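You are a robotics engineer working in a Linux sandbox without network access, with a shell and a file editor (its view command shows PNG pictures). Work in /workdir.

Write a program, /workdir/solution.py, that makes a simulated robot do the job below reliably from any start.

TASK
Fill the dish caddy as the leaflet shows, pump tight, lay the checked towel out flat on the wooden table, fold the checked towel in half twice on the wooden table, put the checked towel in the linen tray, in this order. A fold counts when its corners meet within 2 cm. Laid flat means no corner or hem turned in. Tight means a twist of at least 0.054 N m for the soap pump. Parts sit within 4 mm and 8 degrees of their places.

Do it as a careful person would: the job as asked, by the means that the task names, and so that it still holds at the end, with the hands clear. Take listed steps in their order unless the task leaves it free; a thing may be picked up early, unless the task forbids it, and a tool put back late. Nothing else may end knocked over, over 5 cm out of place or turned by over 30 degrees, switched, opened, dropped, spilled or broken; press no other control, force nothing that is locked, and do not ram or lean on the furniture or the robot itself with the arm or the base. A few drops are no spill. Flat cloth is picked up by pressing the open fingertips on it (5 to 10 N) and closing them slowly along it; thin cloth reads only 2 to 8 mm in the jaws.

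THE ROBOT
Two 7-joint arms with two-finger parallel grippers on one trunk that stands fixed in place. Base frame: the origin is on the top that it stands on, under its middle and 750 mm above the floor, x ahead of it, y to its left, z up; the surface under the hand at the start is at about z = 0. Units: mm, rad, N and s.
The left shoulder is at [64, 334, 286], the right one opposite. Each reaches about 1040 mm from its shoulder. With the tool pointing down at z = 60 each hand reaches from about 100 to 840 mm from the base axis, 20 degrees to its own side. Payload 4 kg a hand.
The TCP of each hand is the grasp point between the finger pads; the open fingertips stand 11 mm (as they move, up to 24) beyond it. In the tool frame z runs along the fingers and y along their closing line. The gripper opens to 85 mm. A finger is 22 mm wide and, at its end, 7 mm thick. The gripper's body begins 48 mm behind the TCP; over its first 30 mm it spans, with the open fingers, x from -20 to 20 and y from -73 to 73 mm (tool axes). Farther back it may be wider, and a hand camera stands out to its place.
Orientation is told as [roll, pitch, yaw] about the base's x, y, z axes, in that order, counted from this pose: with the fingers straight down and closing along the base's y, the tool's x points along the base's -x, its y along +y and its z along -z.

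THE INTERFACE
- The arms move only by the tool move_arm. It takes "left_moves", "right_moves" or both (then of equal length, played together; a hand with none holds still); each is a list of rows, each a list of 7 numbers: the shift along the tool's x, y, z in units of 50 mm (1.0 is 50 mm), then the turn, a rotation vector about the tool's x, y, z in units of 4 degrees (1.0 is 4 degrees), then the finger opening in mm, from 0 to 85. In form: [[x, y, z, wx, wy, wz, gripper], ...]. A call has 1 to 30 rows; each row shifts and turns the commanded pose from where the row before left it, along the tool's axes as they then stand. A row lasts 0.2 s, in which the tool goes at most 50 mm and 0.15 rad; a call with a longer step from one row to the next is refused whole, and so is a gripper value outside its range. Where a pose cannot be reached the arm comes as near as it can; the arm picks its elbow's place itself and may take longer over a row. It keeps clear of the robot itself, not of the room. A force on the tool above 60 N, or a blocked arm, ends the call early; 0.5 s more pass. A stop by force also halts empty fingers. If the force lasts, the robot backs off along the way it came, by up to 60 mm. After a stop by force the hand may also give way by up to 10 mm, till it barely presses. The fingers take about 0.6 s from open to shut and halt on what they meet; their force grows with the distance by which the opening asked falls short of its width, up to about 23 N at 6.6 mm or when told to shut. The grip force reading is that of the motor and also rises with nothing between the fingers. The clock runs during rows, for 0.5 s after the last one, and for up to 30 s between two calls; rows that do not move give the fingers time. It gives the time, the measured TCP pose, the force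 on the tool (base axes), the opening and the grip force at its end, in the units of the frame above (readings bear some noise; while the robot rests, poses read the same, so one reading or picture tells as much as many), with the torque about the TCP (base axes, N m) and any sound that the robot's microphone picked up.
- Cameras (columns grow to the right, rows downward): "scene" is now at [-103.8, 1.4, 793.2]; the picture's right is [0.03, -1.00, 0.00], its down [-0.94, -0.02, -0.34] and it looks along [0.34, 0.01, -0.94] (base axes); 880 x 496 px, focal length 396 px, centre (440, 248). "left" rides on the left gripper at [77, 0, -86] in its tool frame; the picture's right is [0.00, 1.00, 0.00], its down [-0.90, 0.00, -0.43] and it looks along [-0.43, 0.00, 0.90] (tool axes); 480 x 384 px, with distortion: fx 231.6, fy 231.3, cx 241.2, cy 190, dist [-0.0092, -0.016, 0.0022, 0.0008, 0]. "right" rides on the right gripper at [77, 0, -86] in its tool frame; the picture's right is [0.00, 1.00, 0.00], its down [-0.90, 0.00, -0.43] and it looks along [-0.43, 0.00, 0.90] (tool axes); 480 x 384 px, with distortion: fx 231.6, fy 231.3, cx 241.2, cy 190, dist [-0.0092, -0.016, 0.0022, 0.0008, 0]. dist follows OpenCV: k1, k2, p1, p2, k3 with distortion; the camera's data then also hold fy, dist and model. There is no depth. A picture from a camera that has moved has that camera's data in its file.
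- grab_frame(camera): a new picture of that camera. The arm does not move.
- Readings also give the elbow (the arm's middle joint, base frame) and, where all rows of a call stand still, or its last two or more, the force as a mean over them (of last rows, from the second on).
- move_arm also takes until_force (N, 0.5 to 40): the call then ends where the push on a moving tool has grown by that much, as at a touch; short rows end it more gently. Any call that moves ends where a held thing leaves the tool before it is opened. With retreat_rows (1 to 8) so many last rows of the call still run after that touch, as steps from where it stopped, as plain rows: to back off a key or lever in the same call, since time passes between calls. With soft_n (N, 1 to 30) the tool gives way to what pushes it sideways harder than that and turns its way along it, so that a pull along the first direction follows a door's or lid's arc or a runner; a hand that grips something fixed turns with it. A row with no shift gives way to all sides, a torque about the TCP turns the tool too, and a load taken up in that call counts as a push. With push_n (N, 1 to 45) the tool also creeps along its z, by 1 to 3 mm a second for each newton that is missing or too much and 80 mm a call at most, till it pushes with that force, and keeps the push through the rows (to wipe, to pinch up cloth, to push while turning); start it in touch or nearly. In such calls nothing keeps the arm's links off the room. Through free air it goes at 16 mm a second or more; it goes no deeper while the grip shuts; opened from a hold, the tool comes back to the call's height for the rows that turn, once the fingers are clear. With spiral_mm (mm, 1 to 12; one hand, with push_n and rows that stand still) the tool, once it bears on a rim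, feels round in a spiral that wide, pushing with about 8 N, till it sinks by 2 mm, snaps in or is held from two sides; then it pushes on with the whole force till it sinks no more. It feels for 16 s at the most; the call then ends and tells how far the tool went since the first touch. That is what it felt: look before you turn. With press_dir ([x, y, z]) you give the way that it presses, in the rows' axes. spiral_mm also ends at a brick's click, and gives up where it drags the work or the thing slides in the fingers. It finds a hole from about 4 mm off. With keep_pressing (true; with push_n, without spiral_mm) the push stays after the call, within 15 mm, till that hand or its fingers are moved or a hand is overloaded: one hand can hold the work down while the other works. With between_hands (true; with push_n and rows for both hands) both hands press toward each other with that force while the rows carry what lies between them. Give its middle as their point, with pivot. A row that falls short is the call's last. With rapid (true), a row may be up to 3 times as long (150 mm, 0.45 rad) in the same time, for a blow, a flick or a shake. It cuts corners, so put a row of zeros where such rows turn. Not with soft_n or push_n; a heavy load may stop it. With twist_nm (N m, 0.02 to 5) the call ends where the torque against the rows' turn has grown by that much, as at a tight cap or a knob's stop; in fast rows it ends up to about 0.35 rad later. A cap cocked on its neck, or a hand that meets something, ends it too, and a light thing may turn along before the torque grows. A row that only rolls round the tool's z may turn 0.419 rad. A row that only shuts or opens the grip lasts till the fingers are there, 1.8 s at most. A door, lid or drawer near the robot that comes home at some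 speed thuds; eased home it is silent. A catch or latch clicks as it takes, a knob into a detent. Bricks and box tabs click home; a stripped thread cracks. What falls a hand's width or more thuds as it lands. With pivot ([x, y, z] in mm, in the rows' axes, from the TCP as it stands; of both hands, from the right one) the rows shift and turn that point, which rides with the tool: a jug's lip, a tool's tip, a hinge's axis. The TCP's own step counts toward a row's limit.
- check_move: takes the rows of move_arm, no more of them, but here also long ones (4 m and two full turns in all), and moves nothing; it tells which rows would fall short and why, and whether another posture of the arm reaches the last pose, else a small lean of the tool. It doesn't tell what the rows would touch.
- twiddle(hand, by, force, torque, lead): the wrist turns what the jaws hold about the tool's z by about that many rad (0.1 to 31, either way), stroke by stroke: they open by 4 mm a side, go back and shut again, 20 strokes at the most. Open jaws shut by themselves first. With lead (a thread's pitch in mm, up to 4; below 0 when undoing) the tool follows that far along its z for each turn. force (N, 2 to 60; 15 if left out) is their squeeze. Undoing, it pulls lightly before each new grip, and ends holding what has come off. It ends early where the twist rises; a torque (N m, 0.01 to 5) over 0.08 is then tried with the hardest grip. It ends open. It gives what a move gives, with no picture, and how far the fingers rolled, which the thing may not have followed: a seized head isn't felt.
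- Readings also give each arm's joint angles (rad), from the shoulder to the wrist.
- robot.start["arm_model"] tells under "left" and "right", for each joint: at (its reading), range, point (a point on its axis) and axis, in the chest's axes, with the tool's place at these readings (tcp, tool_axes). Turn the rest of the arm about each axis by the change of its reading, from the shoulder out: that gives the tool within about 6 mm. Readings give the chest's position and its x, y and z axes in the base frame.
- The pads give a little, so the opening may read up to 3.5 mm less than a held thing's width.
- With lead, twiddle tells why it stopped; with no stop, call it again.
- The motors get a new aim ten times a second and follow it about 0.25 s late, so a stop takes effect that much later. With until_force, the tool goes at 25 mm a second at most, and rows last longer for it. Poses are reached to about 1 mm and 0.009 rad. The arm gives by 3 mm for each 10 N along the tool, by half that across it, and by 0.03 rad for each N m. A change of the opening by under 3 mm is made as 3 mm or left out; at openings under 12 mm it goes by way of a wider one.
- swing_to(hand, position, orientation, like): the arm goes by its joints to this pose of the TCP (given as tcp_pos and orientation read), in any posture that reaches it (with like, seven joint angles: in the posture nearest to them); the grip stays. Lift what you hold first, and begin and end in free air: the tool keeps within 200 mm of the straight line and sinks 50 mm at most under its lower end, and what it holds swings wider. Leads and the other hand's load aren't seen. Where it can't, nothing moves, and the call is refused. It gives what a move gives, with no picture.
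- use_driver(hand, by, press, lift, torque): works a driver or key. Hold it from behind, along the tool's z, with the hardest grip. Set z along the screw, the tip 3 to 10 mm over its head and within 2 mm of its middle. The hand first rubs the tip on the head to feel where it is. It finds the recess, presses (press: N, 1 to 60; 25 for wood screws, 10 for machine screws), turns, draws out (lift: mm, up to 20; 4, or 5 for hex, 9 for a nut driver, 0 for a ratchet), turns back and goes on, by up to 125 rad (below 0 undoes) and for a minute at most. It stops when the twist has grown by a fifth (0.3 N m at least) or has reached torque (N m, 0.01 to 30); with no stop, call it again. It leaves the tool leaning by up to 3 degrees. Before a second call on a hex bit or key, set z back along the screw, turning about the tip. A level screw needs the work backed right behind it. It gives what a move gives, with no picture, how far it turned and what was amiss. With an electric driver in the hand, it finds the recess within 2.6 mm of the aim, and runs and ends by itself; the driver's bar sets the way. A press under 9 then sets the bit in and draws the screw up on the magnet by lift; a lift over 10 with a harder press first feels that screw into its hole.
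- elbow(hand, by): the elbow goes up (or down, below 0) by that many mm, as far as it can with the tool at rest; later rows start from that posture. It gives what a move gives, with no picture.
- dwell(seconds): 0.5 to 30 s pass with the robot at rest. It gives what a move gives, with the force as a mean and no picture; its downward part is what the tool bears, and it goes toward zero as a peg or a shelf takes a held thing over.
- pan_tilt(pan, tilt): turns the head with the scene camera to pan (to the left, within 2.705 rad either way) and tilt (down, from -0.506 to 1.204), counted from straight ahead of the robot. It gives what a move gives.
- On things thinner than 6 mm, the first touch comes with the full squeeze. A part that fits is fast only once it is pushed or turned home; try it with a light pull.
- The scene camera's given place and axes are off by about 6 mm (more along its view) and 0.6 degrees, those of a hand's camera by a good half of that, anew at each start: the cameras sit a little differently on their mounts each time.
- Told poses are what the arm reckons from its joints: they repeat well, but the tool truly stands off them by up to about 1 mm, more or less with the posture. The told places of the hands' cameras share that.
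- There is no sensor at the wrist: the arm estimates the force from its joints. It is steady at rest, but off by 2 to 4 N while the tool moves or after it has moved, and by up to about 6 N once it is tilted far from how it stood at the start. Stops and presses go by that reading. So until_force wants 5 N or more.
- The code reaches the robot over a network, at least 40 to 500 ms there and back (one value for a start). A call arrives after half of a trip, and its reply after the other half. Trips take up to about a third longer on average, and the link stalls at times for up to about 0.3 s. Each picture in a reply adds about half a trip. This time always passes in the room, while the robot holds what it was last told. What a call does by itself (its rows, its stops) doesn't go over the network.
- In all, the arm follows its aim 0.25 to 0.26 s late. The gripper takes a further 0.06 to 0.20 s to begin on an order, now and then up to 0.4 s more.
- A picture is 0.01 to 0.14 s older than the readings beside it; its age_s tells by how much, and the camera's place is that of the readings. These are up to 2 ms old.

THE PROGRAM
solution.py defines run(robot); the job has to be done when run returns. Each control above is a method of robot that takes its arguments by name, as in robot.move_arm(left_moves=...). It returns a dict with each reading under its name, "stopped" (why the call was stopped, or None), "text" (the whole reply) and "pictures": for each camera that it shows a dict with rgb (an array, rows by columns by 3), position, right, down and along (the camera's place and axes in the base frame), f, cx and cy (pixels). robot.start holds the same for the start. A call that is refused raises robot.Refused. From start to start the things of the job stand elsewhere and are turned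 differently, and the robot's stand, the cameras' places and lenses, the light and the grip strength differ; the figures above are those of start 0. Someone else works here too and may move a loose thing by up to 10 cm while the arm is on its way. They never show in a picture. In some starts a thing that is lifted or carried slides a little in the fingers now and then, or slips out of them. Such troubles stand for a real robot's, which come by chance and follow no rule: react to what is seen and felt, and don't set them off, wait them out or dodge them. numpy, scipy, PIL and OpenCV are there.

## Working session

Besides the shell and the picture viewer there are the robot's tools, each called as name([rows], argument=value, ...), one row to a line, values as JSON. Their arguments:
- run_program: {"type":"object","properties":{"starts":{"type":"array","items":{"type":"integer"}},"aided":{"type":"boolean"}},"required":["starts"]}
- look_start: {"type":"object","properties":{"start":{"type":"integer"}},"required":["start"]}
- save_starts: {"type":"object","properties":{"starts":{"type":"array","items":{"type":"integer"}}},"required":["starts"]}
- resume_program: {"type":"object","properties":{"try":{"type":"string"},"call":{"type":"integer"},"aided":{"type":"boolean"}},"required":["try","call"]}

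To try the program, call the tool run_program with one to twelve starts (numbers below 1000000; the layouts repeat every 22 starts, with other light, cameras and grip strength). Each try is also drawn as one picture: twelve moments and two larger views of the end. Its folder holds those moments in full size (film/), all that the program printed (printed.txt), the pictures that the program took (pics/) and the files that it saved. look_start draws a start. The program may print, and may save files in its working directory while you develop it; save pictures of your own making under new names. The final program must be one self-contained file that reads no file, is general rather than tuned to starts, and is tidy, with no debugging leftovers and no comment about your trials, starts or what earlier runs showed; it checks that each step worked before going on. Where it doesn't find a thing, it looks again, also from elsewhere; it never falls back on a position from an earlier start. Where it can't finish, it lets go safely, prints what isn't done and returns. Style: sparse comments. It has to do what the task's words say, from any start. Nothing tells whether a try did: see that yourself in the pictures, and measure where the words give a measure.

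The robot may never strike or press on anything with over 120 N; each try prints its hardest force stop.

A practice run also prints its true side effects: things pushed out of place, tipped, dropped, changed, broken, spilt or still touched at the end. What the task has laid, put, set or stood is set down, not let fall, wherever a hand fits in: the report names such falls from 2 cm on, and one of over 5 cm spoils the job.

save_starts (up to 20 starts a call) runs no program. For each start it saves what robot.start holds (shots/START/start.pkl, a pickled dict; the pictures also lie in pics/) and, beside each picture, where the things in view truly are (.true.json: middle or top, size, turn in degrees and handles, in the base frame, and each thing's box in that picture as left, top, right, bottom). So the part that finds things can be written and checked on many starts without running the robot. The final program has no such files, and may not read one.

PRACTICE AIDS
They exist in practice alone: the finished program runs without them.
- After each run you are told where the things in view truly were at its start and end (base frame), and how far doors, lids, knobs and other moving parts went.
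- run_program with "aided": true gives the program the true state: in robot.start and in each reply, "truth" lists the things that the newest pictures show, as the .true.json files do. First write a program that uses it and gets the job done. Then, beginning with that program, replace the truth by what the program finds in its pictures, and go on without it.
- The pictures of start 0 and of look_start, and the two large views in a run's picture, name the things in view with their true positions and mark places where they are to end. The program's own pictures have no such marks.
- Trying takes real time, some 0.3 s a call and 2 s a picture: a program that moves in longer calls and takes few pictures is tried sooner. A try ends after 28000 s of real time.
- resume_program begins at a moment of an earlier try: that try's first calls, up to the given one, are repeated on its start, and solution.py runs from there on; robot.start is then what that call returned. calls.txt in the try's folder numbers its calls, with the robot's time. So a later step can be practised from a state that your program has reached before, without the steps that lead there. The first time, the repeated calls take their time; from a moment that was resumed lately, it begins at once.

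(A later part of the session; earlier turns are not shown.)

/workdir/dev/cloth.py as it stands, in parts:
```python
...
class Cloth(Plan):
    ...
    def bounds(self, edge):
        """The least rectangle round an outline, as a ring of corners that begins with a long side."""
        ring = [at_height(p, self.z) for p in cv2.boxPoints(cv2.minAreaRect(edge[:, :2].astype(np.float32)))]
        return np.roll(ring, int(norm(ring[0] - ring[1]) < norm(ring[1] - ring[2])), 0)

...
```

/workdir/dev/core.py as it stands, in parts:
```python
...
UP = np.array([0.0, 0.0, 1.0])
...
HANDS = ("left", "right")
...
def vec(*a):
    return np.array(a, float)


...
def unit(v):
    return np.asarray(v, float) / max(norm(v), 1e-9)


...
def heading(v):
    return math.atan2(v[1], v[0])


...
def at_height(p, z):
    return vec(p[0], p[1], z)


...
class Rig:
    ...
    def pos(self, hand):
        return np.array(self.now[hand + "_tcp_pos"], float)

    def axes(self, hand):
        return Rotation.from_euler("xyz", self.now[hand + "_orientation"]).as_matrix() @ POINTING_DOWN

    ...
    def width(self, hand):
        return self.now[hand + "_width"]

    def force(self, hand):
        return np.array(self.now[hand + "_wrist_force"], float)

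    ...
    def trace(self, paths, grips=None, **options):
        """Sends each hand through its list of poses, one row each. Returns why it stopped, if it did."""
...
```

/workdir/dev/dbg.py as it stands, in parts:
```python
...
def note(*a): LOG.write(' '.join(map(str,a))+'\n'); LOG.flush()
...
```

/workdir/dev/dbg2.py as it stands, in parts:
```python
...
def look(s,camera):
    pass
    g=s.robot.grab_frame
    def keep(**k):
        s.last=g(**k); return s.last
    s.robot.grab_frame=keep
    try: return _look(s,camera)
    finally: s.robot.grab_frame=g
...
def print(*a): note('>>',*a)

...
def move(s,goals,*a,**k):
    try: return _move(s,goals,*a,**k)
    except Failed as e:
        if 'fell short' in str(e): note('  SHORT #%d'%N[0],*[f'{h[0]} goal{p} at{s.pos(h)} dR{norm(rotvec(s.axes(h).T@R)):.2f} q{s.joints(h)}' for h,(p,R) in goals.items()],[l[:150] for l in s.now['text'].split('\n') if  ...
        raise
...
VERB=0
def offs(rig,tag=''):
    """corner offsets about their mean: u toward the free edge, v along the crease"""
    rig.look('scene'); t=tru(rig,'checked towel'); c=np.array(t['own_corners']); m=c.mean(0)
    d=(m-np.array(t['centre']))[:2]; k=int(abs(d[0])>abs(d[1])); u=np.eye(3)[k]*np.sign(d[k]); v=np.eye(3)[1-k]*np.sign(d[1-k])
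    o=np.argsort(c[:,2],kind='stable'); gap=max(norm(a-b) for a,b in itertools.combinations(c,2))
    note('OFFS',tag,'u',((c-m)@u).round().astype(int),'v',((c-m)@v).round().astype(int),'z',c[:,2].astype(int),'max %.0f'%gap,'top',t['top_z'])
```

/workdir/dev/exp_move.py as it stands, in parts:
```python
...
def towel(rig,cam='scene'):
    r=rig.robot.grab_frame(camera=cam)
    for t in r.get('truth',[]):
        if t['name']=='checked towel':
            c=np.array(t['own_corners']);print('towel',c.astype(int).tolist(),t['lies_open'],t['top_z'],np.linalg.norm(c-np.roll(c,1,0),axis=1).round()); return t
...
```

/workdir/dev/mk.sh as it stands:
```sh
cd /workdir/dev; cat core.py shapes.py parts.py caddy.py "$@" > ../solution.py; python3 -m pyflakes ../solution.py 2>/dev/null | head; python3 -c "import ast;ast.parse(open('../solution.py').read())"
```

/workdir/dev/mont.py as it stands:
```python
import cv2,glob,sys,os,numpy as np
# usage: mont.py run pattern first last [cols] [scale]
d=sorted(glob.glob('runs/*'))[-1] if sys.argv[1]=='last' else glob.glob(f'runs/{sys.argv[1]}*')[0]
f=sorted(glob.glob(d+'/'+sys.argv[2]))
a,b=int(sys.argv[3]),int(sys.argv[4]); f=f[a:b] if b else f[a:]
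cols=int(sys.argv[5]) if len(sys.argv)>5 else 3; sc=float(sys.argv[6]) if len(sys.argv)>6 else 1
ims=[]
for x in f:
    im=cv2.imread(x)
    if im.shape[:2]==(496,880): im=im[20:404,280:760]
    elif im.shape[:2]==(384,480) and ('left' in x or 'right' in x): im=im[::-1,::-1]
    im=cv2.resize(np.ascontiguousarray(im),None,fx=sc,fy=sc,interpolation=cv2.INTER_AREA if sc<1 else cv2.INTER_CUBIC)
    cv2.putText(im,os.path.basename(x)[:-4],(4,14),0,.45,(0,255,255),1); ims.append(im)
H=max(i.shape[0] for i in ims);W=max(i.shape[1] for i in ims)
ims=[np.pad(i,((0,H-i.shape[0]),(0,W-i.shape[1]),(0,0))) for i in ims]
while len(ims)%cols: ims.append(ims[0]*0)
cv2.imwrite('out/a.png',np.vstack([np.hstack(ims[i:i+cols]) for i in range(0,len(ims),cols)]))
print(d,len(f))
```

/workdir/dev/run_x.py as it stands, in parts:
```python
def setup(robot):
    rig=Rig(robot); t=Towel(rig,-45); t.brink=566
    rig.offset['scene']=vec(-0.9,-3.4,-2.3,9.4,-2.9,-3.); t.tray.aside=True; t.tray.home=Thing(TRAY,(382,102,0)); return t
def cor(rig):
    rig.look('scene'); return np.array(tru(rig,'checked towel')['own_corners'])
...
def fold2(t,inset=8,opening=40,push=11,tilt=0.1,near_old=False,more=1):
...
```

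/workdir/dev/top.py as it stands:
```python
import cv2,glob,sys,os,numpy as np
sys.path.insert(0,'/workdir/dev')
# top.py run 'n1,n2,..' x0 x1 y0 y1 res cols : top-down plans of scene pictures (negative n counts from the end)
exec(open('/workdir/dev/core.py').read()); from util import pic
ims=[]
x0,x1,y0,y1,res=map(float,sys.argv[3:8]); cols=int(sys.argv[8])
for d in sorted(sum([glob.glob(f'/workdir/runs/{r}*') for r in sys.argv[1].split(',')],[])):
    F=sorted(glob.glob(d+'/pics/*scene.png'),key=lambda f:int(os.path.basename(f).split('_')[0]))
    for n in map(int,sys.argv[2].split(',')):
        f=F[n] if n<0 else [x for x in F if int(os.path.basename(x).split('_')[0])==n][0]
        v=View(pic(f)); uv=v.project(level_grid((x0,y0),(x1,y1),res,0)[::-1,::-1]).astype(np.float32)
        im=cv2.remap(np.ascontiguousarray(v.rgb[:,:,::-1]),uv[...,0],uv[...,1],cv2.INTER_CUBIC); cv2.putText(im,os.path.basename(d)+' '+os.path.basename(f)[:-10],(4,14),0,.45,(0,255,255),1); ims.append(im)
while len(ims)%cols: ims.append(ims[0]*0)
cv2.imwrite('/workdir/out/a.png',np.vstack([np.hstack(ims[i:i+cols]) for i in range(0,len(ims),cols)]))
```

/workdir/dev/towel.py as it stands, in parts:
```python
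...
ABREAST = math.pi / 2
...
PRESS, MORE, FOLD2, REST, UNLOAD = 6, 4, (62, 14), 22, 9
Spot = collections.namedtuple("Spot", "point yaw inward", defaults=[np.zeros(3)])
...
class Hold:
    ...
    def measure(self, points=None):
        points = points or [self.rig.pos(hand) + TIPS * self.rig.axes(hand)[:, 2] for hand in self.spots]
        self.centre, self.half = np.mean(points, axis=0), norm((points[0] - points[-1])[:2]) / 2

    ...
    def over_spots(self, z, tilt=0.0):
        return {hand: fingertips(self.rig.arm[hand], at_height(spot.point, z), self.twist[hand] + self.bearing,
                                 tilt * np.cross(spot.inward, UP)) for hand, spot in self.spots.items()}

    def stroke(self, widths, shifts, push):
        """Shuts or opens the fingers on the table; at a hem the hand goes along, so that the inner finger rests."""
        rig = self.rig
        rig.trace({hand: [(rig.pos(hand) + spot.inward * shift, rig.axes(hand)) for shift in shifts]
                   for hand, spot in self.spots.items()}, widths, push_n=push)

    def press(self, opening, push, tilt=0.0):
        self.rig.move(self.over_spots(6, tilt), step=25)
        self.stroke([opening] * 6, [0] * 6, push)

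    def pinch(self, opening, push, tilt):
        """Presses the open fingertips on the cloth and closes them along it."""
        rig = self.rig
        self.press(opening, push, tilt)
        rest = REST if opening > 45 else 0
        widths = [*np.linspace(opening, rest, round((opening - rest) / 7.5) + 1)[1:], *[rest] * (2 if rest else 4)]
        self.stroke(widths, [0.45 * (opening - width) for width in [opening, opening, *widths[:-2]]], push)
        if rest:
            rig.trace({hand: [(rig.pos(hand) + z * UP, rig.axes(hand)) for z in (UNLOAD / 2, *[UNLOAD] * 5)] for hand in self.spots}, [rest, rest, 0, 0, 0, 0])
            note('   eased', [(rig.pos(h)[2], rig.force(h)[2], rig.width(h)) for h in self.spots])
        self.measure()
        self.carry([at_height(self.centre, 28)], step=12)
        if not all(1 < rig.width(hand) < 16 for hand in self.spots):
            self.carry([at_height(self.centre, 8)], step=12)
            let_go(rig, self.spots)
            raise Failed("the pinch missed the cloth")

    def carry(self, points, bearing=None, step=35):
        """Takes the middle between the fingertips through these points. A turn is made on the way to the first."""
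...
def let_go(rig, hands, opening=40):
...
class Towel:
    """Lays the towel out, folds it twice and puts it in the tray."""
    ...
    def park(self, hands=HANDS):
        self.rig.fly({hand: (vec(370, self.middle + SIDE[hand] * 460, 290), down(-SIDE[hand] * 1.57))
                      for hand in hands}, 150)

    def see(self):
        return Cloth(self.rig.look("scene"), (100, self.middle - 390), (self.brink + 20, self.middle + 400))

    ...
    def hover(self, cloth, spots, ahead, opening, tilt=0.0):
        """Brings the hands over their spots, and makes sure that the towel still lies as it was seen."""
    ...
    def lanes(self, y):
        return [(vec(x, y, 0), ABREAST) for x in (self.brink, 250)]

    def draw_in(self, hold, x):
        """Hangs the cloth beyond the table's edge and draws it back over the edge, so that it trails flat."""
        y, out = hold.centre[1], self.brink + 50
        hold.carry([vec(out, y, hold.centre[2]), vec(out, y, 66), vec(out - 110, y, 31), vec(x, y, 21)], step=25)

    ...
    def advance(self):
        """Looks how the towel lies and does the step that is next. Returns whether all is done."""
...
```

resume_program(try="048_start0", call=307, aided=true)

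```text
start 0: the program crashed; ended at 620 s after 12 calls; force stops 0; side effects: towel tray was pushed out of place; picture: runs/055_start0/film.png
truly, at the start (base frame, mm): drip cup middle [484.0, -642.0, 23.0], turned -109.0 degrees; palm brush middle [516.0, -540.0, 41.0], turned -167.0 degrees; dish sponge middle [353.0, -680.0, 32.0], turned -57.0 degrees; soap flask middle [346.0, -587.0, 57.0], turned 87.0 degrees; soap pump middle [433.0, -488.0, 20.0], turned -148.0 degrees; checked towel middle [363.0, -236.0, 21.0], its own corners [[432.0, -297.0, 1.0], [440.0, -201.0, 21.0], [220.0, -204.0, 1.0], [291.0, -288.0, 1.0]], 20% lying open; wooden table top [165.0, -230.0, 0.0], turned -90.0 degrees; towel tray top [382.0, 102.0, 4.0], turned 89.0 degrees; linen tray middle [382.0, 102.0, 14.0], turned 89.0 degrees; caddy board middle [365.0, -560.0, 35.0], turned 90.0 degrees; dish caddy middle [260.0, -560.0, 22.0], turned 90.0 degrees
truly, at the end (base frame, mm): palm brush middle [516.0, -540.0, 41.0], turned -167.0 degrees; dish sponge middle [353.0, -680.0, 32.0], turned -57.0 degrees; soap pump middle [433.0, -488.0, 20.0], turned -148.0 degrees; checked towel middle [420.0, -46.0, 3.0], its own corners [[538.0, -203.0, 1.0], [541.0, 106.0, 1.0], [544.0, 108.0, 4.0], [542.0, -184.0, 8.0]], 49% lying open; wooden table top [165.0, -230.0, 0.0], turned -90.0 degrees; towel tray top [386.0, 370.0, 4.0], turned 90.0 degrees; linen tray middle [386.0, 370.0, 14.0], turned 90.0 degrees
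Traceback (most recent call last):
  File "solution.py", line 1960, in run
    t=setup(robot); fold2(t)
                    ~~~~~^^^
  File "solution.py", line 1951, in fold2
    hold = t.take(cloth, {"left": Spot(far - inset * way, heading(way)+math.pi/2,-way), "right": Spot(near + inset * way, heading(way)+math.pi/2,way)}, t.lanes(y), opening, push, tilt)
  File "solution.py", line 1617, in take
    hold.pinch(opening, push, tilt)
    ~~~~~~~~~~^^^^^^^^^^^^^^^^^^^^^
  File "solution.py", line 1888, in pinch
    try: return _pinch(s,*a)
                ~~~~~~^^^^^^
  File "solution.py", line 1534, in pinch
    raise Failed("the pinch missed the cloth")
<run_path>.Failed: the pinch missed the cloth
```

```bash
cd /workdir; grep -v '^chk\|^moved? 0.00\|^tray\|^see\|^rect' runs/055*/log.txt; python3 dev/top.py 055 -5,-4,-3,-2,-1 250 650 -400 150 1.5 3
```

```text
pinch #12 l[520. -44.] y90 w39.6/0.1 r[292. -44.] y90 w39.9/0.0
Traceback (most recent call last):
  File "/workdir/dev/top.py", line 10, in <module>
    f=F[n] if n<0 else [x for x in F if int(os.path.basename(x).split('_')[0])==n][0]
      ~^^^
IndexError: list index out of range
```

View /workdir/out/a.png

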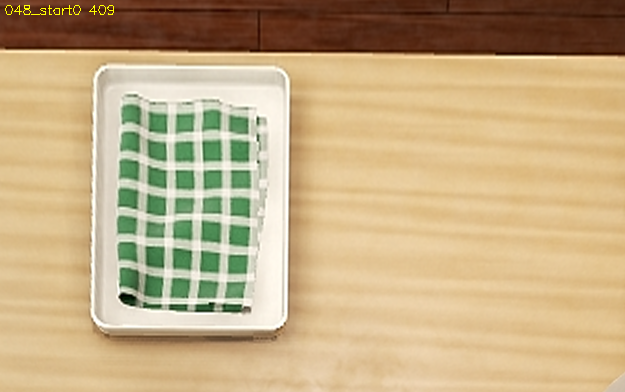

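```bash
cd /workdir; ls runs/055*/film | tr '\n' ' '; python3 - <<'E'
import cv2,glob,numpy as np
f=sorted(glob.glob('/workdir/runs/055*/film/*.png'))
print([cv2.imread(x).shape for x in f][-3:])
E
cat runs/055*/calls.txt | tail -12 | tr '\n' ';'; python3 dev/mont.py 055 'film/*.png' -3 0 3 0.8
```

```text
00_599s.png 01_599s.png 02_599s.png 03_599s.png 04_599s.png 05_601s.png 06_601s.png 07_608s.png 08_608s.png 09_608s.png 10_620s.png 11_620s.png [(400, 640, 3), (400, 640, 3), (400, 640, 3)]
308 600.6 s move_arm;309 600.8 s grab_frame;310 606.7 s move_arm;311 607.8 s move_arm;312 608.1 s grab_frame;313 609.5 s move_arm;314 611.5 s move_arm;315 614.4 s move_arm;316 615.7 s move_arm;317 617.0 s move_arm;318 618.9 s move_arm;319 620.3 s move_arm;runs/055_start0 3
```

View /workdir/out/a.png

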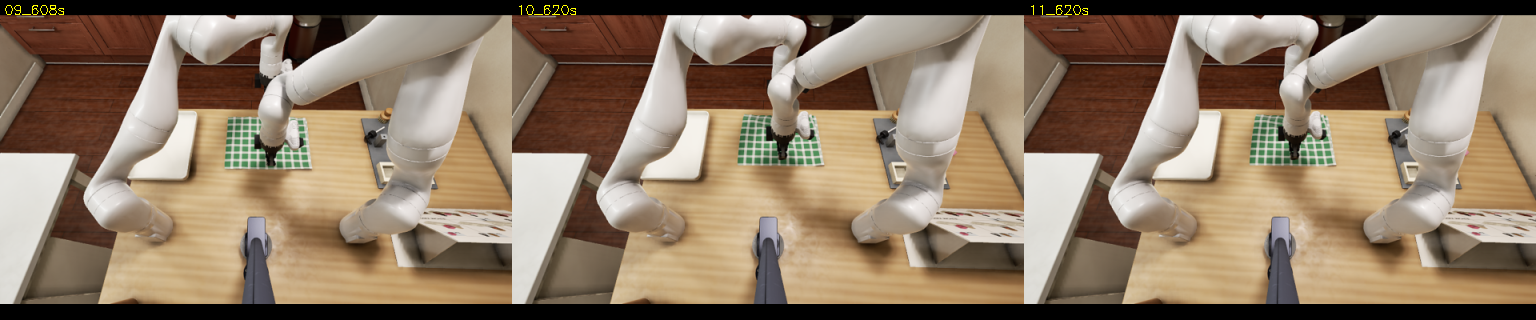

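```bash
cd /workdir/dev; cat > e1.py <<'E'
def run(robot):
    global VERB; VERB=1
    t=setup(robot); fold2(t,tilt=0.0,inset=12)
E
python3 - <<'E'
s=open('/workdir/dev/towel.py').read()
s=s.replace("""        if not all(1 < rig.width(hand) < 16 for hand in self.spots):
""","""        if not all(1 < rig.width(hand) < 16 for hand in self.spots):
            note('  MISS', [rig.width(h) for h in self.spots])
""")
open('/workdir/dev/towel.py','w').write(s)
E
sh mk.sh cloth.py towel.py dbg.py dbg2.py run_x.py e1.py
```

```text
(no output)
```

resume_program(try="048_start0", call=307, aided=true)

```text
start 0: the program ran to its end; ended at 638 s after 21 calls; force stops 0; side effects: towel tray was pushed out of place; picture: runs/056_start0/film.png
truly, at the start (base frame, mm): drip cup middle [484.0, -642.0, 23.0], turned -109.0 degrees; palm brush middle [516.0, -540.0, 41.0], turned -167.0 degrees; dish sponge middle [353.0, -680.0, 32.0], turned -57.0 degrees; soap flask middle [346.0, -587.0, 57.0], turned 87.0 degrees; soap pump middle [433.0, -488.0, 20.0], turned -148.0 degrees; checked towel middle [363.0, -236.0, 21.0], its own corners [[432.0, -297.0, 1.0], [440.0, -201.0, 21.0], [220.0, -204.0, 1.0], [291.0, -288.0, 1.0]], 20% lying open; wooden table top [165.0, -230.0, 0.0], turned -90.0 degrees; towel tray top [382.0, 102.0, 4.0], turned 89.0 degrees; linen tray middle [382.0, 102.0, 14.0], turned 89.0 degrees; caddy board middle [365.0, -560.0, 35.0], turned 90.0 degrees; dish caddy middle [260.0, -560.0, 22.0], turned 90.0 degrees
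truly, at the end (base frame, mm): drip cup middle [484.0, -642.0, 23.0], turned -109.0 degrees; palm brush middle [516.0, -540.0, 41.0], turned -167.0 degrees; dish sponge middle [353.0, -680.0, 32.0], turned -57.0 degrees; soap flask middle [346.0, -587.0, 57.0], turned 87.0 degrees; soap pump middle [433.0, -488.0, 20.0], turned -148.0 degrees; checked towel middle [470.0, -279.0, 3.0], its own corners [[599.0, -320.0, -77.0], [586.0, -354.0, -52.0], [479.0, -117.0, 1.0], [536.0, -112.0, 6.0]], 38% lying open; wooden table top [165.0, -230.0, 0.0], turned -90.0 degrees; towel tray top [386.0, 370.0, 4.0], turned 90.0 degrees; linen tray middle [386.0, 370.0, 14.0], turned 90.0 degrees; caddy board middle [365.0, -560.0, 35.0], turned 90.0 degrees; dish caddy middle [260.0, -560.0, 22.0], turned 90.0 degrees; caddy leaflet middle [35.0, -664.0, 133.0], turned 89.0 degrees
```

```bash
cd /workdir; grep -v '^chk\|^moved? 0.00\|^tray\|^see\|^rect' runs/056*/log.txt
```

```text
   stroke [-0.3  1.1] -> [11.9 11. ] z [23.6 23.4] w [41.1, 40.8]
   stroke [11.9 11. ] -> [ 8.7 11.9] z [25.9 25.7] w [2.7, 2.7]
pinch #9 l[516. -44.] y90 w2.7/2.7 r[296. -44.] y90 w2.7/22.4
  pinched [[519, -214, 1], [519, 116, 1], [523, 119, 4], [526, -200, 8]]
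  hang [[467, -308, 5], [382, -237, 1], [464, -122, 71], [492, -125, 79]]
OFFS   laid u [ -94 -128  109  114] v [ 53  35 -73 -16] z [-76 -52   1   6] max 266 top 27.0
OFFS fold2 u [ -94 -128  109  114] v [ 49  36 -71 -14] z [-77 -52   1   6] max 265 top 29.0
```

```bash
cd /workdir/dev; cat > e1.py <<'E'
def run(robot):
    global FOLD2,REST
    t=setup(robot); rig=t.rig; t.folds=1; REST=0
    FOLD2=(OPENING,14); note('VAR',FOLD2)
    dr=Towel.draw_in
    def di(s,hold,x): note('hang z',cor(rig)[:,2]); dr(s,hold,x)
    Towel.draw_in=di
    t.advance(); t.park(); offs(rig)
E
cat > mkv.sh <<'E'
cd /workdir/dev; echo "$1" > v.py; shift; sh mk.sh cloth.py towel.py dbg.py dbg2.py run_x.py v.py "$@"
E
sh mkv.sh OPENING=76 e1.py
```

```text
(no output)
```

resume_program(try="048_start0", call=307, aided=true)

```text
start 0: the program ran to its end; ended at 644 s after 20 calls; force stops 0; side effects: towel tray was pushed out of place; picture: runs/057_start0/film.png
truly, at the start (base frame, mm): drip cup middle [484.0, -642.0, 23.0], turned -109.0 degrees; palm brush middle [516.0, -540.0, 41.0], turned -167.0 degrees; dish sponge middle [353.0, -680.0, 32.0], turned -57.0 degrees; soap flask middle [346.0, -587.0, 57.0], turned 87.0 degrees; soap pump middle [433.0, -488.0, 20.0], turned -148.0 degrees; checked towel middle [363.0, -236.0, 21.0], its own corners [[432.0, -297.0, 1.0], [440.0, -201.0, 21.0], [220.0, -204.0, 1.0], [291.0, -288.0, 1.0]], 20% lying open; wooden table top [165.0, -230.0, 0.0], turned -90.0 degrees; towel tray top [382.0, 102.0, 4.0], turned 89.0 degrees; linen tray middle [382.0, 102.0, 14.0], turned 89.0 degrees; caddy board middle [365.0, -560.0, 35.0], turned 90.0 degrees; dish caddy middle [260.0, -560.0, 22.0], turned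 90.0 degrees
truly, at the end (base frame, mm): drip cup middle [484.0, -642.0, 23.0], turned -109.0 degrees; palm brush middle [516.0, -540.0, 41.0], turned -167.0 degrees; dish sponge middle [353.0, -680.0, 32.0], turned -57.0 degrees; soap flask middle [346.0, -587.0, 57.0], turned 87.0 degrees; soap pump middle [433.0, -488.0, 20.0], turned -148.0 degrees; checked towel middle [432.0, -231.0, 4.0], its own corners [[541.0, -130.0, 1.0], [504.0, -116.0, 6.0], [497.0, -109.0, 1.0], [510.0, -109.0, 10.0]], 28% lying open; wooden table top [165.0, -230.0, 0.0], turned -90.0 degrees; towel tray top [386.0, 370.0, 4.0], turned 90.0 degrees; linen tray middle [386.0, 370.0, 14.0], turned 90.0 degrees; caddy board middle [365.0, -560.0, 35.0], turned 90.0 degrees; dish caddy middle [260.0, -560.0, 22.0], turned 90.0 degrees; caddy leaflet middle [35.0, -664.0, 133.0], turned 89.0 degrees
```

```bash
cd /workdir/dev; sh mkv.sh OPENING=50 e1.py
```

```text
(no output)
```

resume_program(try="048_start0", call=307, aided=true)

```text
start 0: the program ran to its end; ended at 646 s after 20 calls; force stops 0; side effects: towel tray was pushed out of place; picture: runs/058_start0/film.png
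truly, at the start (base frame, mm): drip cup middle [484.0, -642.0, 23.0], turned -109.0 degrees; palm brush middle [516.0, -540.0, 41.0], turned -167.0 degrees; dish sponge middle [353.0, -680.0, 32.0], turned -57.0 degrees; soap flask middle [346.0, -587.0, 57.0], turned 87.0 degrees; soap pump middle [433.0, -488.0, 20.0], turned -148.0 degrees; checked towel middle [363.0, -236.0, 21.0], its own corners [[432.0, -297.0, 1.0], [440.0, -201.0, 21.0], [220.0, -204.0, 1.0], [291.0, -288.0, 1.0]], 20% lying open; wooden table top [165.0, -230.0, 0.0], turned -90.0 degrees; towel tray top [382.0, 102.0, 4.0], turned 89.0 degrees; linen tray middle [382.0, 102.0, 14.0], turned 89.0 degrees; caddy board middle [365.0, -560.0, 35.0], turned 90.0 degrees; dish caddy middle [260.0, -560.0, 22.0], turned 90.0 degrees
truly, at the end (base frame, mm): drip cup middle [484.0, -642.0, 23.0], turned -109.0 degrees; palm brush middle [516.0, -540.0, 41.0], turned -167.0 degrees; dish sponge middle [353.0, -680.0, 32.0], turned -57.0 degrees; soap flask middle [346.0, -587.0, 57.0], turned 87.0 degrees; soap pump middle [433.0, -488.0, 20.0], turned -148.0 degrees; checked towel middle [481.0, -292.0, 1.0], its own corners [[593.0, -412.0, -73.0], [586.0, -353.0, -81.0], [518.0, -107.0, 1.0], [526.0, -111.0, 7.0]], 37% lying open; wooden table top [165.0, -230.0, 0.0], turned -90.0 degrees; towel tray top [386.0, 370.0, 4.0], turned 90.0 degrees; caddy board middle [365.0, -560.0, 35.0], turned 90.0 degrees; linen tray middle [386.0, 370.0, 14.0], turned 90.0 degrees; dish caddy middle [260.0, -560.0, 22.0], turned 90.0 degrees; caddy leaflet middle [35.0, -664.0, 133.0], turned 89.0 degrees
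```

```bash
cd /workdir; grep -h -v '^chk\|^moved? 0.00\|^tray\|^see\|^rect\|^>> fold' runs/05[78]*/log.txt
```

```text
VAR (76, 14)
pinch #9 l[508. -44.] y180 w3.9/22.6 r[304. -44.] y180 w3.6/22.9
hang z [33. 63. 69. 69.]
OFFS  u [ 28  -9 -16  -3] v [-14   0   7   7] z [ 1  6  1 10] max 49 top 24.0
VAR (50, 14)
pinch #9 l[508. -44.] y180 w2.4/22.9 r[304. -44.] y180 w2.1/22.9
hang z [ 3.  1. 50. 49.]
OFFS  u [-166 -107  139  135] v [ 37  30 -38 -30] z [-73 -81   1   7] max 323 top 25.0
```

```bash
cd /workdir/dev; cat >> run_x.py <<'E'
def up(rig,hands,dz,grips):
    rig.trace({h:[(rig.pos(h)+dz*(i+1)/len(grips)*UP,rig.axes(h)) for i in range(len(grips))] for h in hands},grips)
def stage(t,c0,tag):
    rig=t.rig; rig.look('left'); note('  ',tag,'w',[rig.width(h) for h in HANDS],'z',[rig.pos(h)[2].item() for h in HANDS],'F',[rig.force(h)[2].item() for h in HANDS],(cor(rig)-c0)[:,1])
E
cat > e1.py <<'E'
def run(robot):
    t=setup(robot); rig=t.rig; y=t.middle-185; drop=164
    t.park(); cloth=t.see(); ring=cloth.bounds(cloth.edge)
    near, far = sorted(((ring[0] + ring[1]) / 2, (ring[2] + ring[3]) / 2), key=lambda p: p[0] + 0.5 * p[1]); way=unit(far-near)
    hold=t.hover(cloth,{"left": Spot(far - 14 * way, heading(way)), "right": Spot(near + 20 * way, heading(way))},t.lanes(y),OPENING)
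    c0=cor(rig); hold.press(OPENING,PUSH); w=OPENING
    for goal in ((OPENING+STOP)/2,STOP):
        ws=list(np.linspace(w,goal,max(1,round((w-goal)/7.5))+1)[1:])+[goal]*2; w=goal
        hold.stroke(ws,[0]*len(ws),PUSH); stage(t,c0,'closed')
    up(rig,HANDS,10,[STOP]*2)
    rig.move(hold.over_spots(HIGH),step=5); stage(t,c0,'raised')
    up(rig,HANDS,0,[20,10,0,0,0]); stage(t,c0,'shut')
    hold.measure(); hold.half+=1
    hold.carry([at_height(hold.centre, drop + 36)], step=25)
    hold.carry([vec(480, y, drop + 36)], ABREAST, step=25); note('  hang',cor(rig)[:,2]); rig.look('left')
    t.draw_in(hold, t.brink - drop - 5)
    hold.carry([vec(t.brink - drop - 25, y, 11)], step=8)
    let_go(rig, HANDS); t.park(); offs(rig,'fold2')
E
sh mkv.sh OPENING,PUSH,STOP,HIGH=80,24,28,9 e1.py
cat > hc.py <<'E'
import cv2,glob,sys,numpy as np
f=sorted(glob.glob(f'/workdir/runs/{sys.argv[1]}*/pics/*{sys.argv[2]}.png')); x0,x1,y0,y1=map(int,sys.argv[3:7]); sc=float(sys.argv[7]); cols=int(sys.argv[8])
ims=[cv2.resize(cv2.imread(x)[y0:y1,x0:x1][::-1,::-1],None,fx=sc,fy=sc,interpolation=cv2.INTER_CUBIC) for x in f]
while len(ims)%cols: ims.append(ims[0]*0)
cv2.imwrite('/workdir/out/a.png',np.vstack([np.hstack(ims[i:i+cols]) for i in range(0,len(ims),cols)]))
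E
```

```text
(no output)
```

resume_program(try="048_start0", call=307, aided=true)

```text
start 0: the program crashed; ended at 642 s after 16 calls; force stops 0; side effects: towel tray was pushed out of place; green towel is still touched; picture: runs/059_start0/film.png
truly, at the start (base frame, mm): drip cup middle [484.0, -642.0, 23.0], turned -109.0 degrees; palm brush middle [516.0, -540.0, 41.0], turned -167.0 degrees; dish sponge middle [353.0, -680.0, 32.0], turned -57.0 degrees; soap flask middle [346.0, -587.0, 57.0], turned 87.0 degrees; soap pump middle [433.0, -488.0, 20.0], turned -148.0 degrees; checked towel middle [363.0, -236.0, 21.0], its own corners [[432.0, -297.0, 1.0], [440.0, -201.0, 21.0], [220.0, -204.0, 1.0], [291.0, -288.0, 1.0]], 20% lying open; wooden table top [165.0, -230.0, 0.0], turned -90.0 degrees; towel tray top [382.0, 102.0, 4.0], turned 89.0 degrees; linen tray middle [382.0, 102.0, 14.0], turned 89.0 degrees; caddy board middle [365.0, -560.0, 35.0], turned 90.0 degrees; dish caddy middle [260.0, -560.0, 22.0], turned 90.0 degrees
truly, at the end (base frame, mm): dish sponge middle [353.0, -680.0, 32.0], turned -57.0 degrees; soap pump middle [433.0, -488.0, 20.0], turned -148.0 degrees; checked towel middle [404.0, -44.0, 4.0], its own corners [[517.0, -197.0, 1.0], [518.0, 105.0, 1.0], [520.0, 108.0, 5.0], [524.0, -187.0, 7.0]], 46% lying open; wooden table top [165.0, -230.0, 0.0], turned -90.0 degrees; linen tray middle [386.0, 370.0, 14.0], turned 90.0 degrees
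Traceback (most recent call last):
  File "solution.py", line 1975, in run
    rig.move(hold.over_spots(HIGH),step=5); stage(t,c0,'raised')
    ~~~~~~~~^^^^^^^^^^^^^^^^^^^^^^^^^^^^^^
  File "solution.py", line 1900, in move
    try: return _move(s,goals,*a,**k)
                ~~~~~^^^^^^^^^^^^^^^^
  File "solution.py", line 321, in move
    stopped = self.trace({h: blend(self.pose(h), goal, fractions, routes[h][1])[0]
  File "solution.py", line 295, in trace
    stopped = self.call("move_arm", **{h + "_moves": r[i:i + 30] for h, r in rows.items()}, **options)
  File "solution.py", line 1826, in g
    r=f(self,*a,**k)
  File "solution.py", line 272, in call
    raise Slipped(stopped)
<run_path>.Slipped: stopped in row 9 (right hand): the held thing left the tool; the commanded pose is now the measured one
```

```bash
cd /workdir; grep -h -v '^chk\|^moved? 0.00\|^tray\|^see\|^rect\|^>> fold' runs/059*/log.txt; python3 dev/hc.py 059 left 140 340 150 330 1.6 5
```

```text
   closed w [87.9, 87.9] z [-13.3, -13.8] F [24.1, 23.8] [ 27. -33. -35.  30.]
   closed w [87.9, 87.9] z [-13.3, -13.8] F [24.0, 23.9] [ 27. -33. -35.  30.]
```

View /workdir/out/a.png

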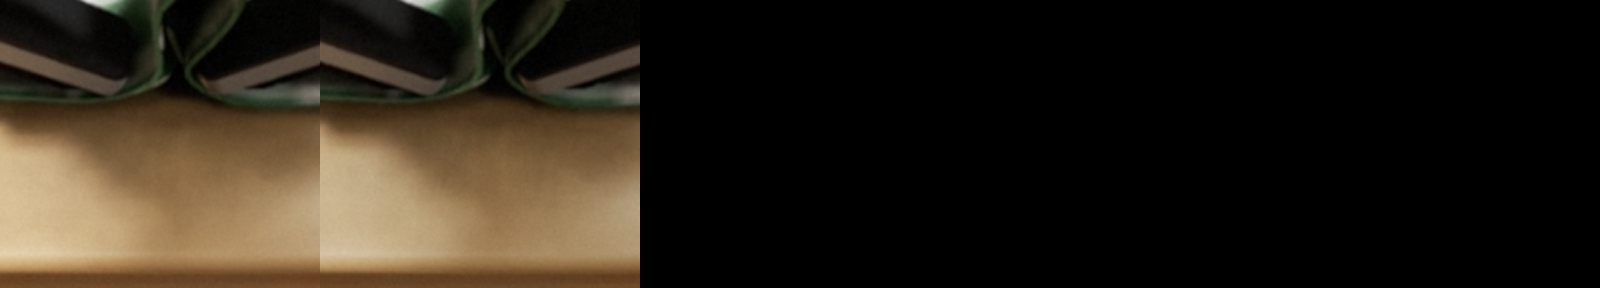

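```bash
cd /workdir/dev; sh mkv.sh OPENING,PUSH,STOP,HIGH=70,15,26,9 e1.py
```

```text
(no output)
```

resume_program(try="048_start0", call=307, aided=true)

```text
start 0: the program crashed; ended at 618 s after 15 calls; force stops 0; side effects: towel tray was pushed out of place; green towel is still touched; picture: runs/060_start0/film.png
truly, at the start (base frame, mm): drip cup middle [484.0, -642.0, 23.0], turned -109.0 degrees; palm brush middle [516.0, -540.0, 41.0], turned -167.0 degrees; dish sponge middle [353.0, -680.0, 32.0], turned -57.0 degrees; soap flask middle [346.0, -587.0, 57.0], turned 87.0 degrees; soap pump middle [433.0, -488.0, 20.0], turned -148.0 degrees; checked towel middle [363.0, -236.0, 21.0], its own corners [[432.0, -297.0, 1.0], [440.0, -201.0, 21.0], [220.0, -204.0, 1.0], [291.0, -288.0, 1.0]], 20% lying open; wooden table top [165.0, -230.0, 0.0], turned -90.0 degrees; towel tray top [382.0, 102.0, 4.0], turned 89.0 degrees; linen tray middle [382.0, 102.0, 14.0], turned 89.0 degrees; caddy board middle [365.0, -560.0, 35.0], turned 90.0 degrees; dish caddy middle [260.0, -560.0, 22.0], turned 90.0 degrees
truly, at the end (base frame, mm): dish sponge middle [353.0, -680.0, 32.0], turned -57.0 degrees; soap pump middle [433.0, -488.0, 20.0], turned -148.0 degrees; checked towel middle [408.0, -46.0, 4.0], its own corners [[523.0, -193.0, 1.0], [525.0, 96.0, 1.0], [527.0, 100.0, 4.0], [527.0, -187.0, 8.0]], 44% lying open; wooden table top [165.0, -230.0, 0.0], turned -90.0 degrees; linen tray middle [386.0, 370.0, 14.0], turned 90.0 degrees
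Traceback (most recent call last):
  File "solution.py", line 1974, in run
    up(rig,HANDS,10,[STOP]*2)
    ~~^^^^^^^^^^^^^^^^^^^^^^^
  File "solution.py", line 1961, in up
    rig.trace({h:[(rig.pos(h)+dz*(i+1)/len(grips)*UP,rig.axes(h)) for i in range(len(grips))] for h in hands},grips)
    ~~~~~~~~~^^^^^^^^^^^^^^^^^^^^^^^^^^^^^^^^^^^^^^^^^^^^^^^^^^^^^^^^^^^^^^^^^^^^^^^^^^^^^^^^^^^^^^^^^^^^^^^^^^^^^^^
  File "solution.py", line 295, in trace
    stopped = self.call("move_arm", **{h + "_moves": r[i:i + 30] for h, r in rows.items()}, **options)
  File "solution.py", line 1826, in g
    r=f(self,*a,**k)
  File "solution.py", line 272, in call
    raise Slipped(stopped)
<run_path>.Slipped: stopped in row 2 (right hand): the held thing left the tool; the commanded pose is now the measured one
```

```bash
cd /workdir; grep -h -v '^chk\|^moved? 0.00\|^tray\|^see\|^rect\|^>> fold' runs/060*/log.txt; python3 dev/hc.py 060 left 150 330 220 384 1.75 5
```

```text
   closed w [49.2, 49.2] z [23.4, 22.6] F [15.8, 12.4] [  9. -11. -11.   9.]
   closed w [24.9, 24.9] z [26.3, 25.7] F [15.3, 15.1] [ 20. -24. -25.  20.]
```

View /workdir/out/a.png

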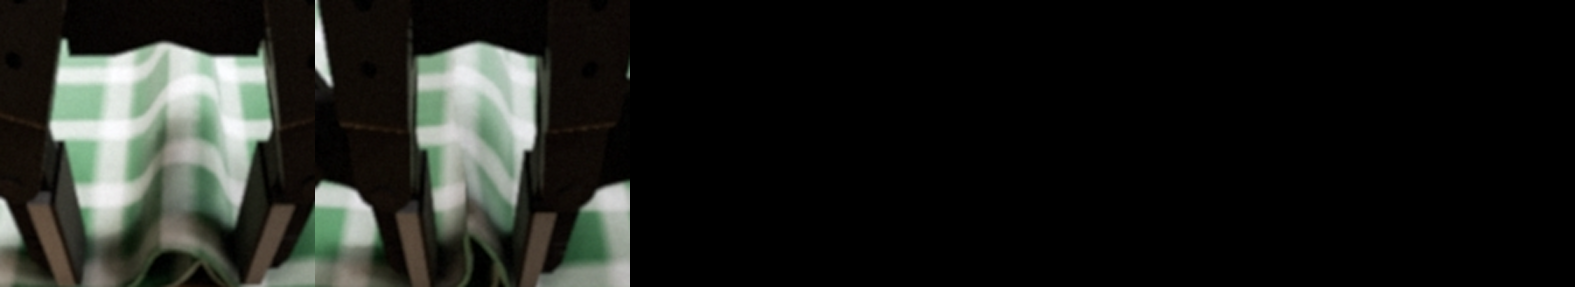

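```bash
cd /workdir/dev; python3 - <<'E'
s=open('e1.py').read()
s=s.replace("""    up(rig,HANDS,10,[STOP]*2)
    rig.move(hold.over_spots(HIGH),step=5); stage""","""    with contextlib.suppress(Slipped): up(rig,HANDS,10,[STOP]*2)
    for _ in range(2):
        with contextlib.suppress(Slipped): rig.move(hold.over_spots(HIGH),step=5)
    stage""")
open('e1.py','w').write(s)
E
sh mkv.sh OPENING,PUSH,STOP,HIGH=70,15,26,8 e1.py
```

```text
(no output)
```

resume_program(try="048_start0", call=307, aided=true)

```text
start 0: the program ran to its end; ended at 655 s after 34 calls; force stops 0; side effects: towel tray was pushed out of place; picture: runs/061_start0/film.png
truly, at the start (base frame, mm): drip cup middle [484.0, -642.0, 23.0], turned -109.0 degrees; palm brush middle [516.0, -540.0, 41.0], turned -167.0 degrees; dish sponge middle [353.0, -680.0, 32.0], turned -57.0 degrees; soap flask middle [346.0, -587.0, 57.0], turned 87.0 degrees; soap pump middle [433.0, -488.0, 20.0], turned -148.0 degrees; checked towel middle [363.0, -236.0, 21.0], its own corners [[432.0, -297.0, 1.0], [440.0, -201.0, 21.0], [220.0, -204.0, 1.0], [291.0, -288.0, 1.0]], 20% lying open; wooden table top [165.0, -230.0, 0.0], turned -90.0 degrees; towel tray top [382.0, 102.0, 4.0], turned 89.0 degrees; linen tray middle [382.0, 102.0, 14.0], turned 89.0 degrees; caddy board middle [365.0, -560.0, 35.0], turned 90.0 degrees; dish caddy middle [260.0, -560.0, 22.0], turned 90.0 degrees
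truly, at the end (base frame, mm): drip cup middle [484.0, -642.0, 23.0], turned -109.0 degrees; palm brush middle [516.0, -540.0, 41.0], turned -167.0 degrees; dish sponge middle [353.0, -680.0, 32.0], turned -57.0 degrees; soap flask middle [346.0, -587.0, 57.0], turned 87.0 degrees; soap pump middle [433.0, -488.0, 20.0], turned -148.0 degrees; checked towel middle [437.0, -232.0, 4.0], its own corners [[547.0, -126.0, 1.0], [505.0, -119.0, 2.0], [504.0, -118.0, 1.0], [514.0, -103.0, 9.0]], 29% lying open; wooden table top [165.0, -230.0, 0.0], turned -90.0 degrees; towel tray top [386.0, 370.0, 4.0], turned 90.0 degrees; caddy board middle [365.0, -560.0, 35.0], turned 90.0 degrees; linen tray middle [386.0, 370.0, 14.0], turned 90.0 degrees; dish caddy middle [260.0, -560.0, 22.0], turned 90.0 degrees; caddy leaflet middle [35.0, -664.0, 133.0], turned 89.0 degrees
```

```bash
cd /workdir; grep -h -v '^chk\|^moved? 0.00\|^tray\|^see\|^rect\|^>> fold' runs/061*/log.txt; python3 dev/hc.py 061 left 180 300 170 280 2.6 5
```

```text
   closed w [49.5, 48.9] z [23.4, 22.8] F [14.6, 14.7] [  8. -11. -11.   8.]
   closed w [24.3, 25.2] z [26.2, 25.5] F [14.5, 15.4] [ 20. -23. -24.  20.]
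   raised w [26.1, 26.1] z [32.0, 32.5] F [-1.3, 1.5] [ 21. -23. -23.  21.]
   shut w [3.6, 10.5] z [32.1, 32.5] F [-1.3, 1.9] [ 21. -28. -33.  32.]
  hang [26. 61. 64. 65.]
OFFS fold2 u [ 30 -12 -14  -4] v [-10  -2  -2  14] z [1 2 1 9] max 44 top 22.0
```

View /workdir/out/a.png

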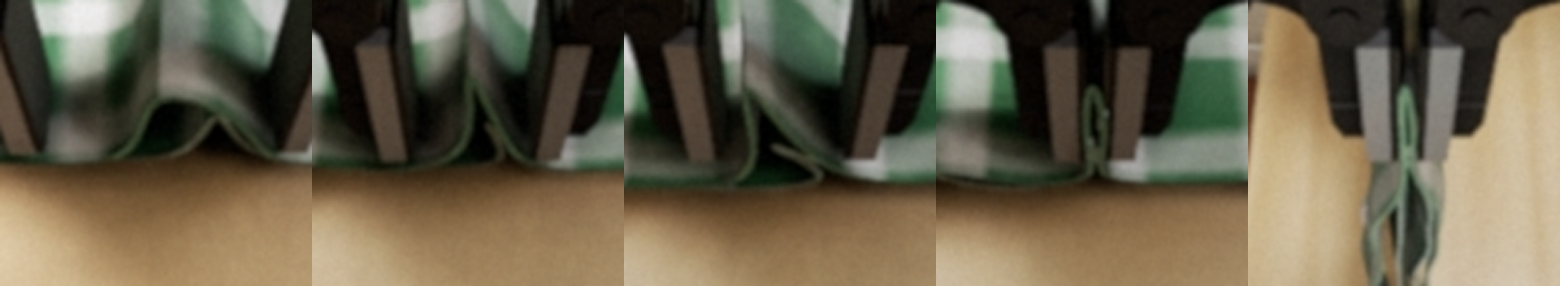

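```bash
cd /workdir/dev; cat > e1.py <<'E'
def run(robot):
    t=setup(robot); rig=t.rig; y=t.middle-185; drop=164
    t.park(); cloth=t.see(); ring=cloth.bounds(cloth.edge)
    near, far = sorted(((ring[0] + ring[1]) / 2, (ring[2] + ring[3]) / 2), key=lambda p: p[0] + 0.5 * p[1]); way=unit(far-near)
    hold=t.hover(cloth,{"left": Spot(far - 14 * way, heading(way)), "right": Spot(near + 20 * way, heading(way))},t.lanes(y),OPENING)
    c0=cor(rig); hold.press(OPENING,PUSH); w=OPENING
    for goal,push in STAGES:
        ws=[w]*3+list(np.linspace(w,goal,max(1,round((w-goal)/5))+1)[1:])+[goal]*2; w=goal
        with contextlib.suppress(Slipped): hold.stroke(ws,[0]*len(ws),push)
        stage(t,c0,'closed')
    hold.measure(); up(rig,HANDS,20,[0]*3); hold.half+=1
    hold.carry([at_height(hold.centre, drop + 36)], step=25)
    hold.carry([vec(480, y, drop + 36)], ABREAST, step=25); note('  hang',cor(rig)[:,2]); rig.look('left')
    t.draw_in(hold, t.brink - drop - 5)
    hold.carry([vec(t.brink - drop - 25, y, 11)], step=8)
    let_go(rig, HANDS); t.park(); offs(rig,'fold2')
E
sh mkv.sh "OPENING,PUSH,STAGES=40,28,((30,28),(18,28),(8,24),(0,16))" e1.py
```

```text
(no output)
```

resume_program(try="048_start0", call=307, aided=true)

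```text
start 0: the program ran to its end; ended at 657 s after 33 calls; force stops 0; side effects: towel tray was pushed out of place; picture: runs/062_start0/film.png
truly, at the start (base frame, mm): drip cup middle [484.0, -642.0, 23.0], turned -109.0 degrees; palm brush middle [516.0, -540.0, 41.0], turned -167.0 degrees; dish sponge middle [353.0, -680.0, 32.0], turned -57.0 degrees; soap flask middle [346.0, -587.0, 57.0], turned 87.0 degrees; soap pump middle [433.0, -488.0, 20.0], turned -148.0 degrees; checked towel middle [363.0, -236.0, 21.0], its own corners [[432.0, -297.0, 1.0], [440.0, -201.0, 21.0], [220.0, -204.0, 1.0], [291.0, -288.0, 1.0]], 20% lying open; wooden table top [165.0, -230.0, 0.0], turned -90.0 degrees; towel tray top [382.0, 102.0, 4.0], turned 89.0 degrees; linen tray middle [382.0, 102.0, 14.0], turned 89.0 degrees; caddy board middle [365.0, -560.0, 35.0], turned 90.0 degrees; dish caddy middle [260.0, -560.0, 22.0], turned 90.0 degrees
truly, at the end (base frame, mm): drip cup middle [484.0, -642.0, 23.0], turned -109.0 degrees; palm brush middle [516.0, -540.0, 41.0], turned -167.0 degrees; dish sponge middle [353.0, -680.0, 32.0], turned -57.0 degrees; soap flask middle [346.0, -587.0, 57.0], turned 87.0 degrees; soap pump middle [433.0, -488.0, 20.0], turned -148.0 degrees; checked towel middle [482.0, -285.0, 3.0], its own corners [[616.0, -313.0, -58.0], [586.0, -359.0, -78.0], [521.0, -117.0, 1.0], [525.0, -114.0, 6.0]], 36% lying open; wooden table top [165.0, -230.0, 0.0], turned -90.0 degrees; towel tray top [386.0, 370.0, 4.0], turned 90.0 degrees; linen tray middle [386.0, 370.0, 14.0], turned 90.0 degrees; caddy board middle [365.0, -560.0, 35.0], turned 90.0 degrees; dish caddy middle [260.0, -560.0, 22.0],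 turned 90.0 degrees; caddy leaflet middle [35.0, -664.0, 133.0], turned 89.0 degrees
```

```bash
cd /workdir; grep -h -v '^chk\|^moved? 0.00\|^tray\|^see\|^rect\|^>> fold' runs/062*/log.txt; python3 dev/hc.py 062 left 180 300 170 280 2.2 5
```

```text
   closed w [31.5, 28.8] z [25.2, 25.1] F [27.3, 26.5] [ 3. -9. -9.  3.]
   closed w [17.1, 16.5] z [26.0, 25.9] F [27.2, 27.9] [  3. -11. -18.   4.]
   closed w [3.3, 7.5] z [26.2, 26.0] F [23.2, 25.9] [  1. -11. -20.  13.]
   closed w [2.4, 2.7] z [26.2, 26.0] F [16.2, 16.0] [  1. -10. -19.  13.]
  hang [14.  1. 48. 50.]
OFFS fold2 u [ -87 -133  109  112] v [ 54  24 -41 -37] z [-58 -78   1   6] max 266 top 27.0
```

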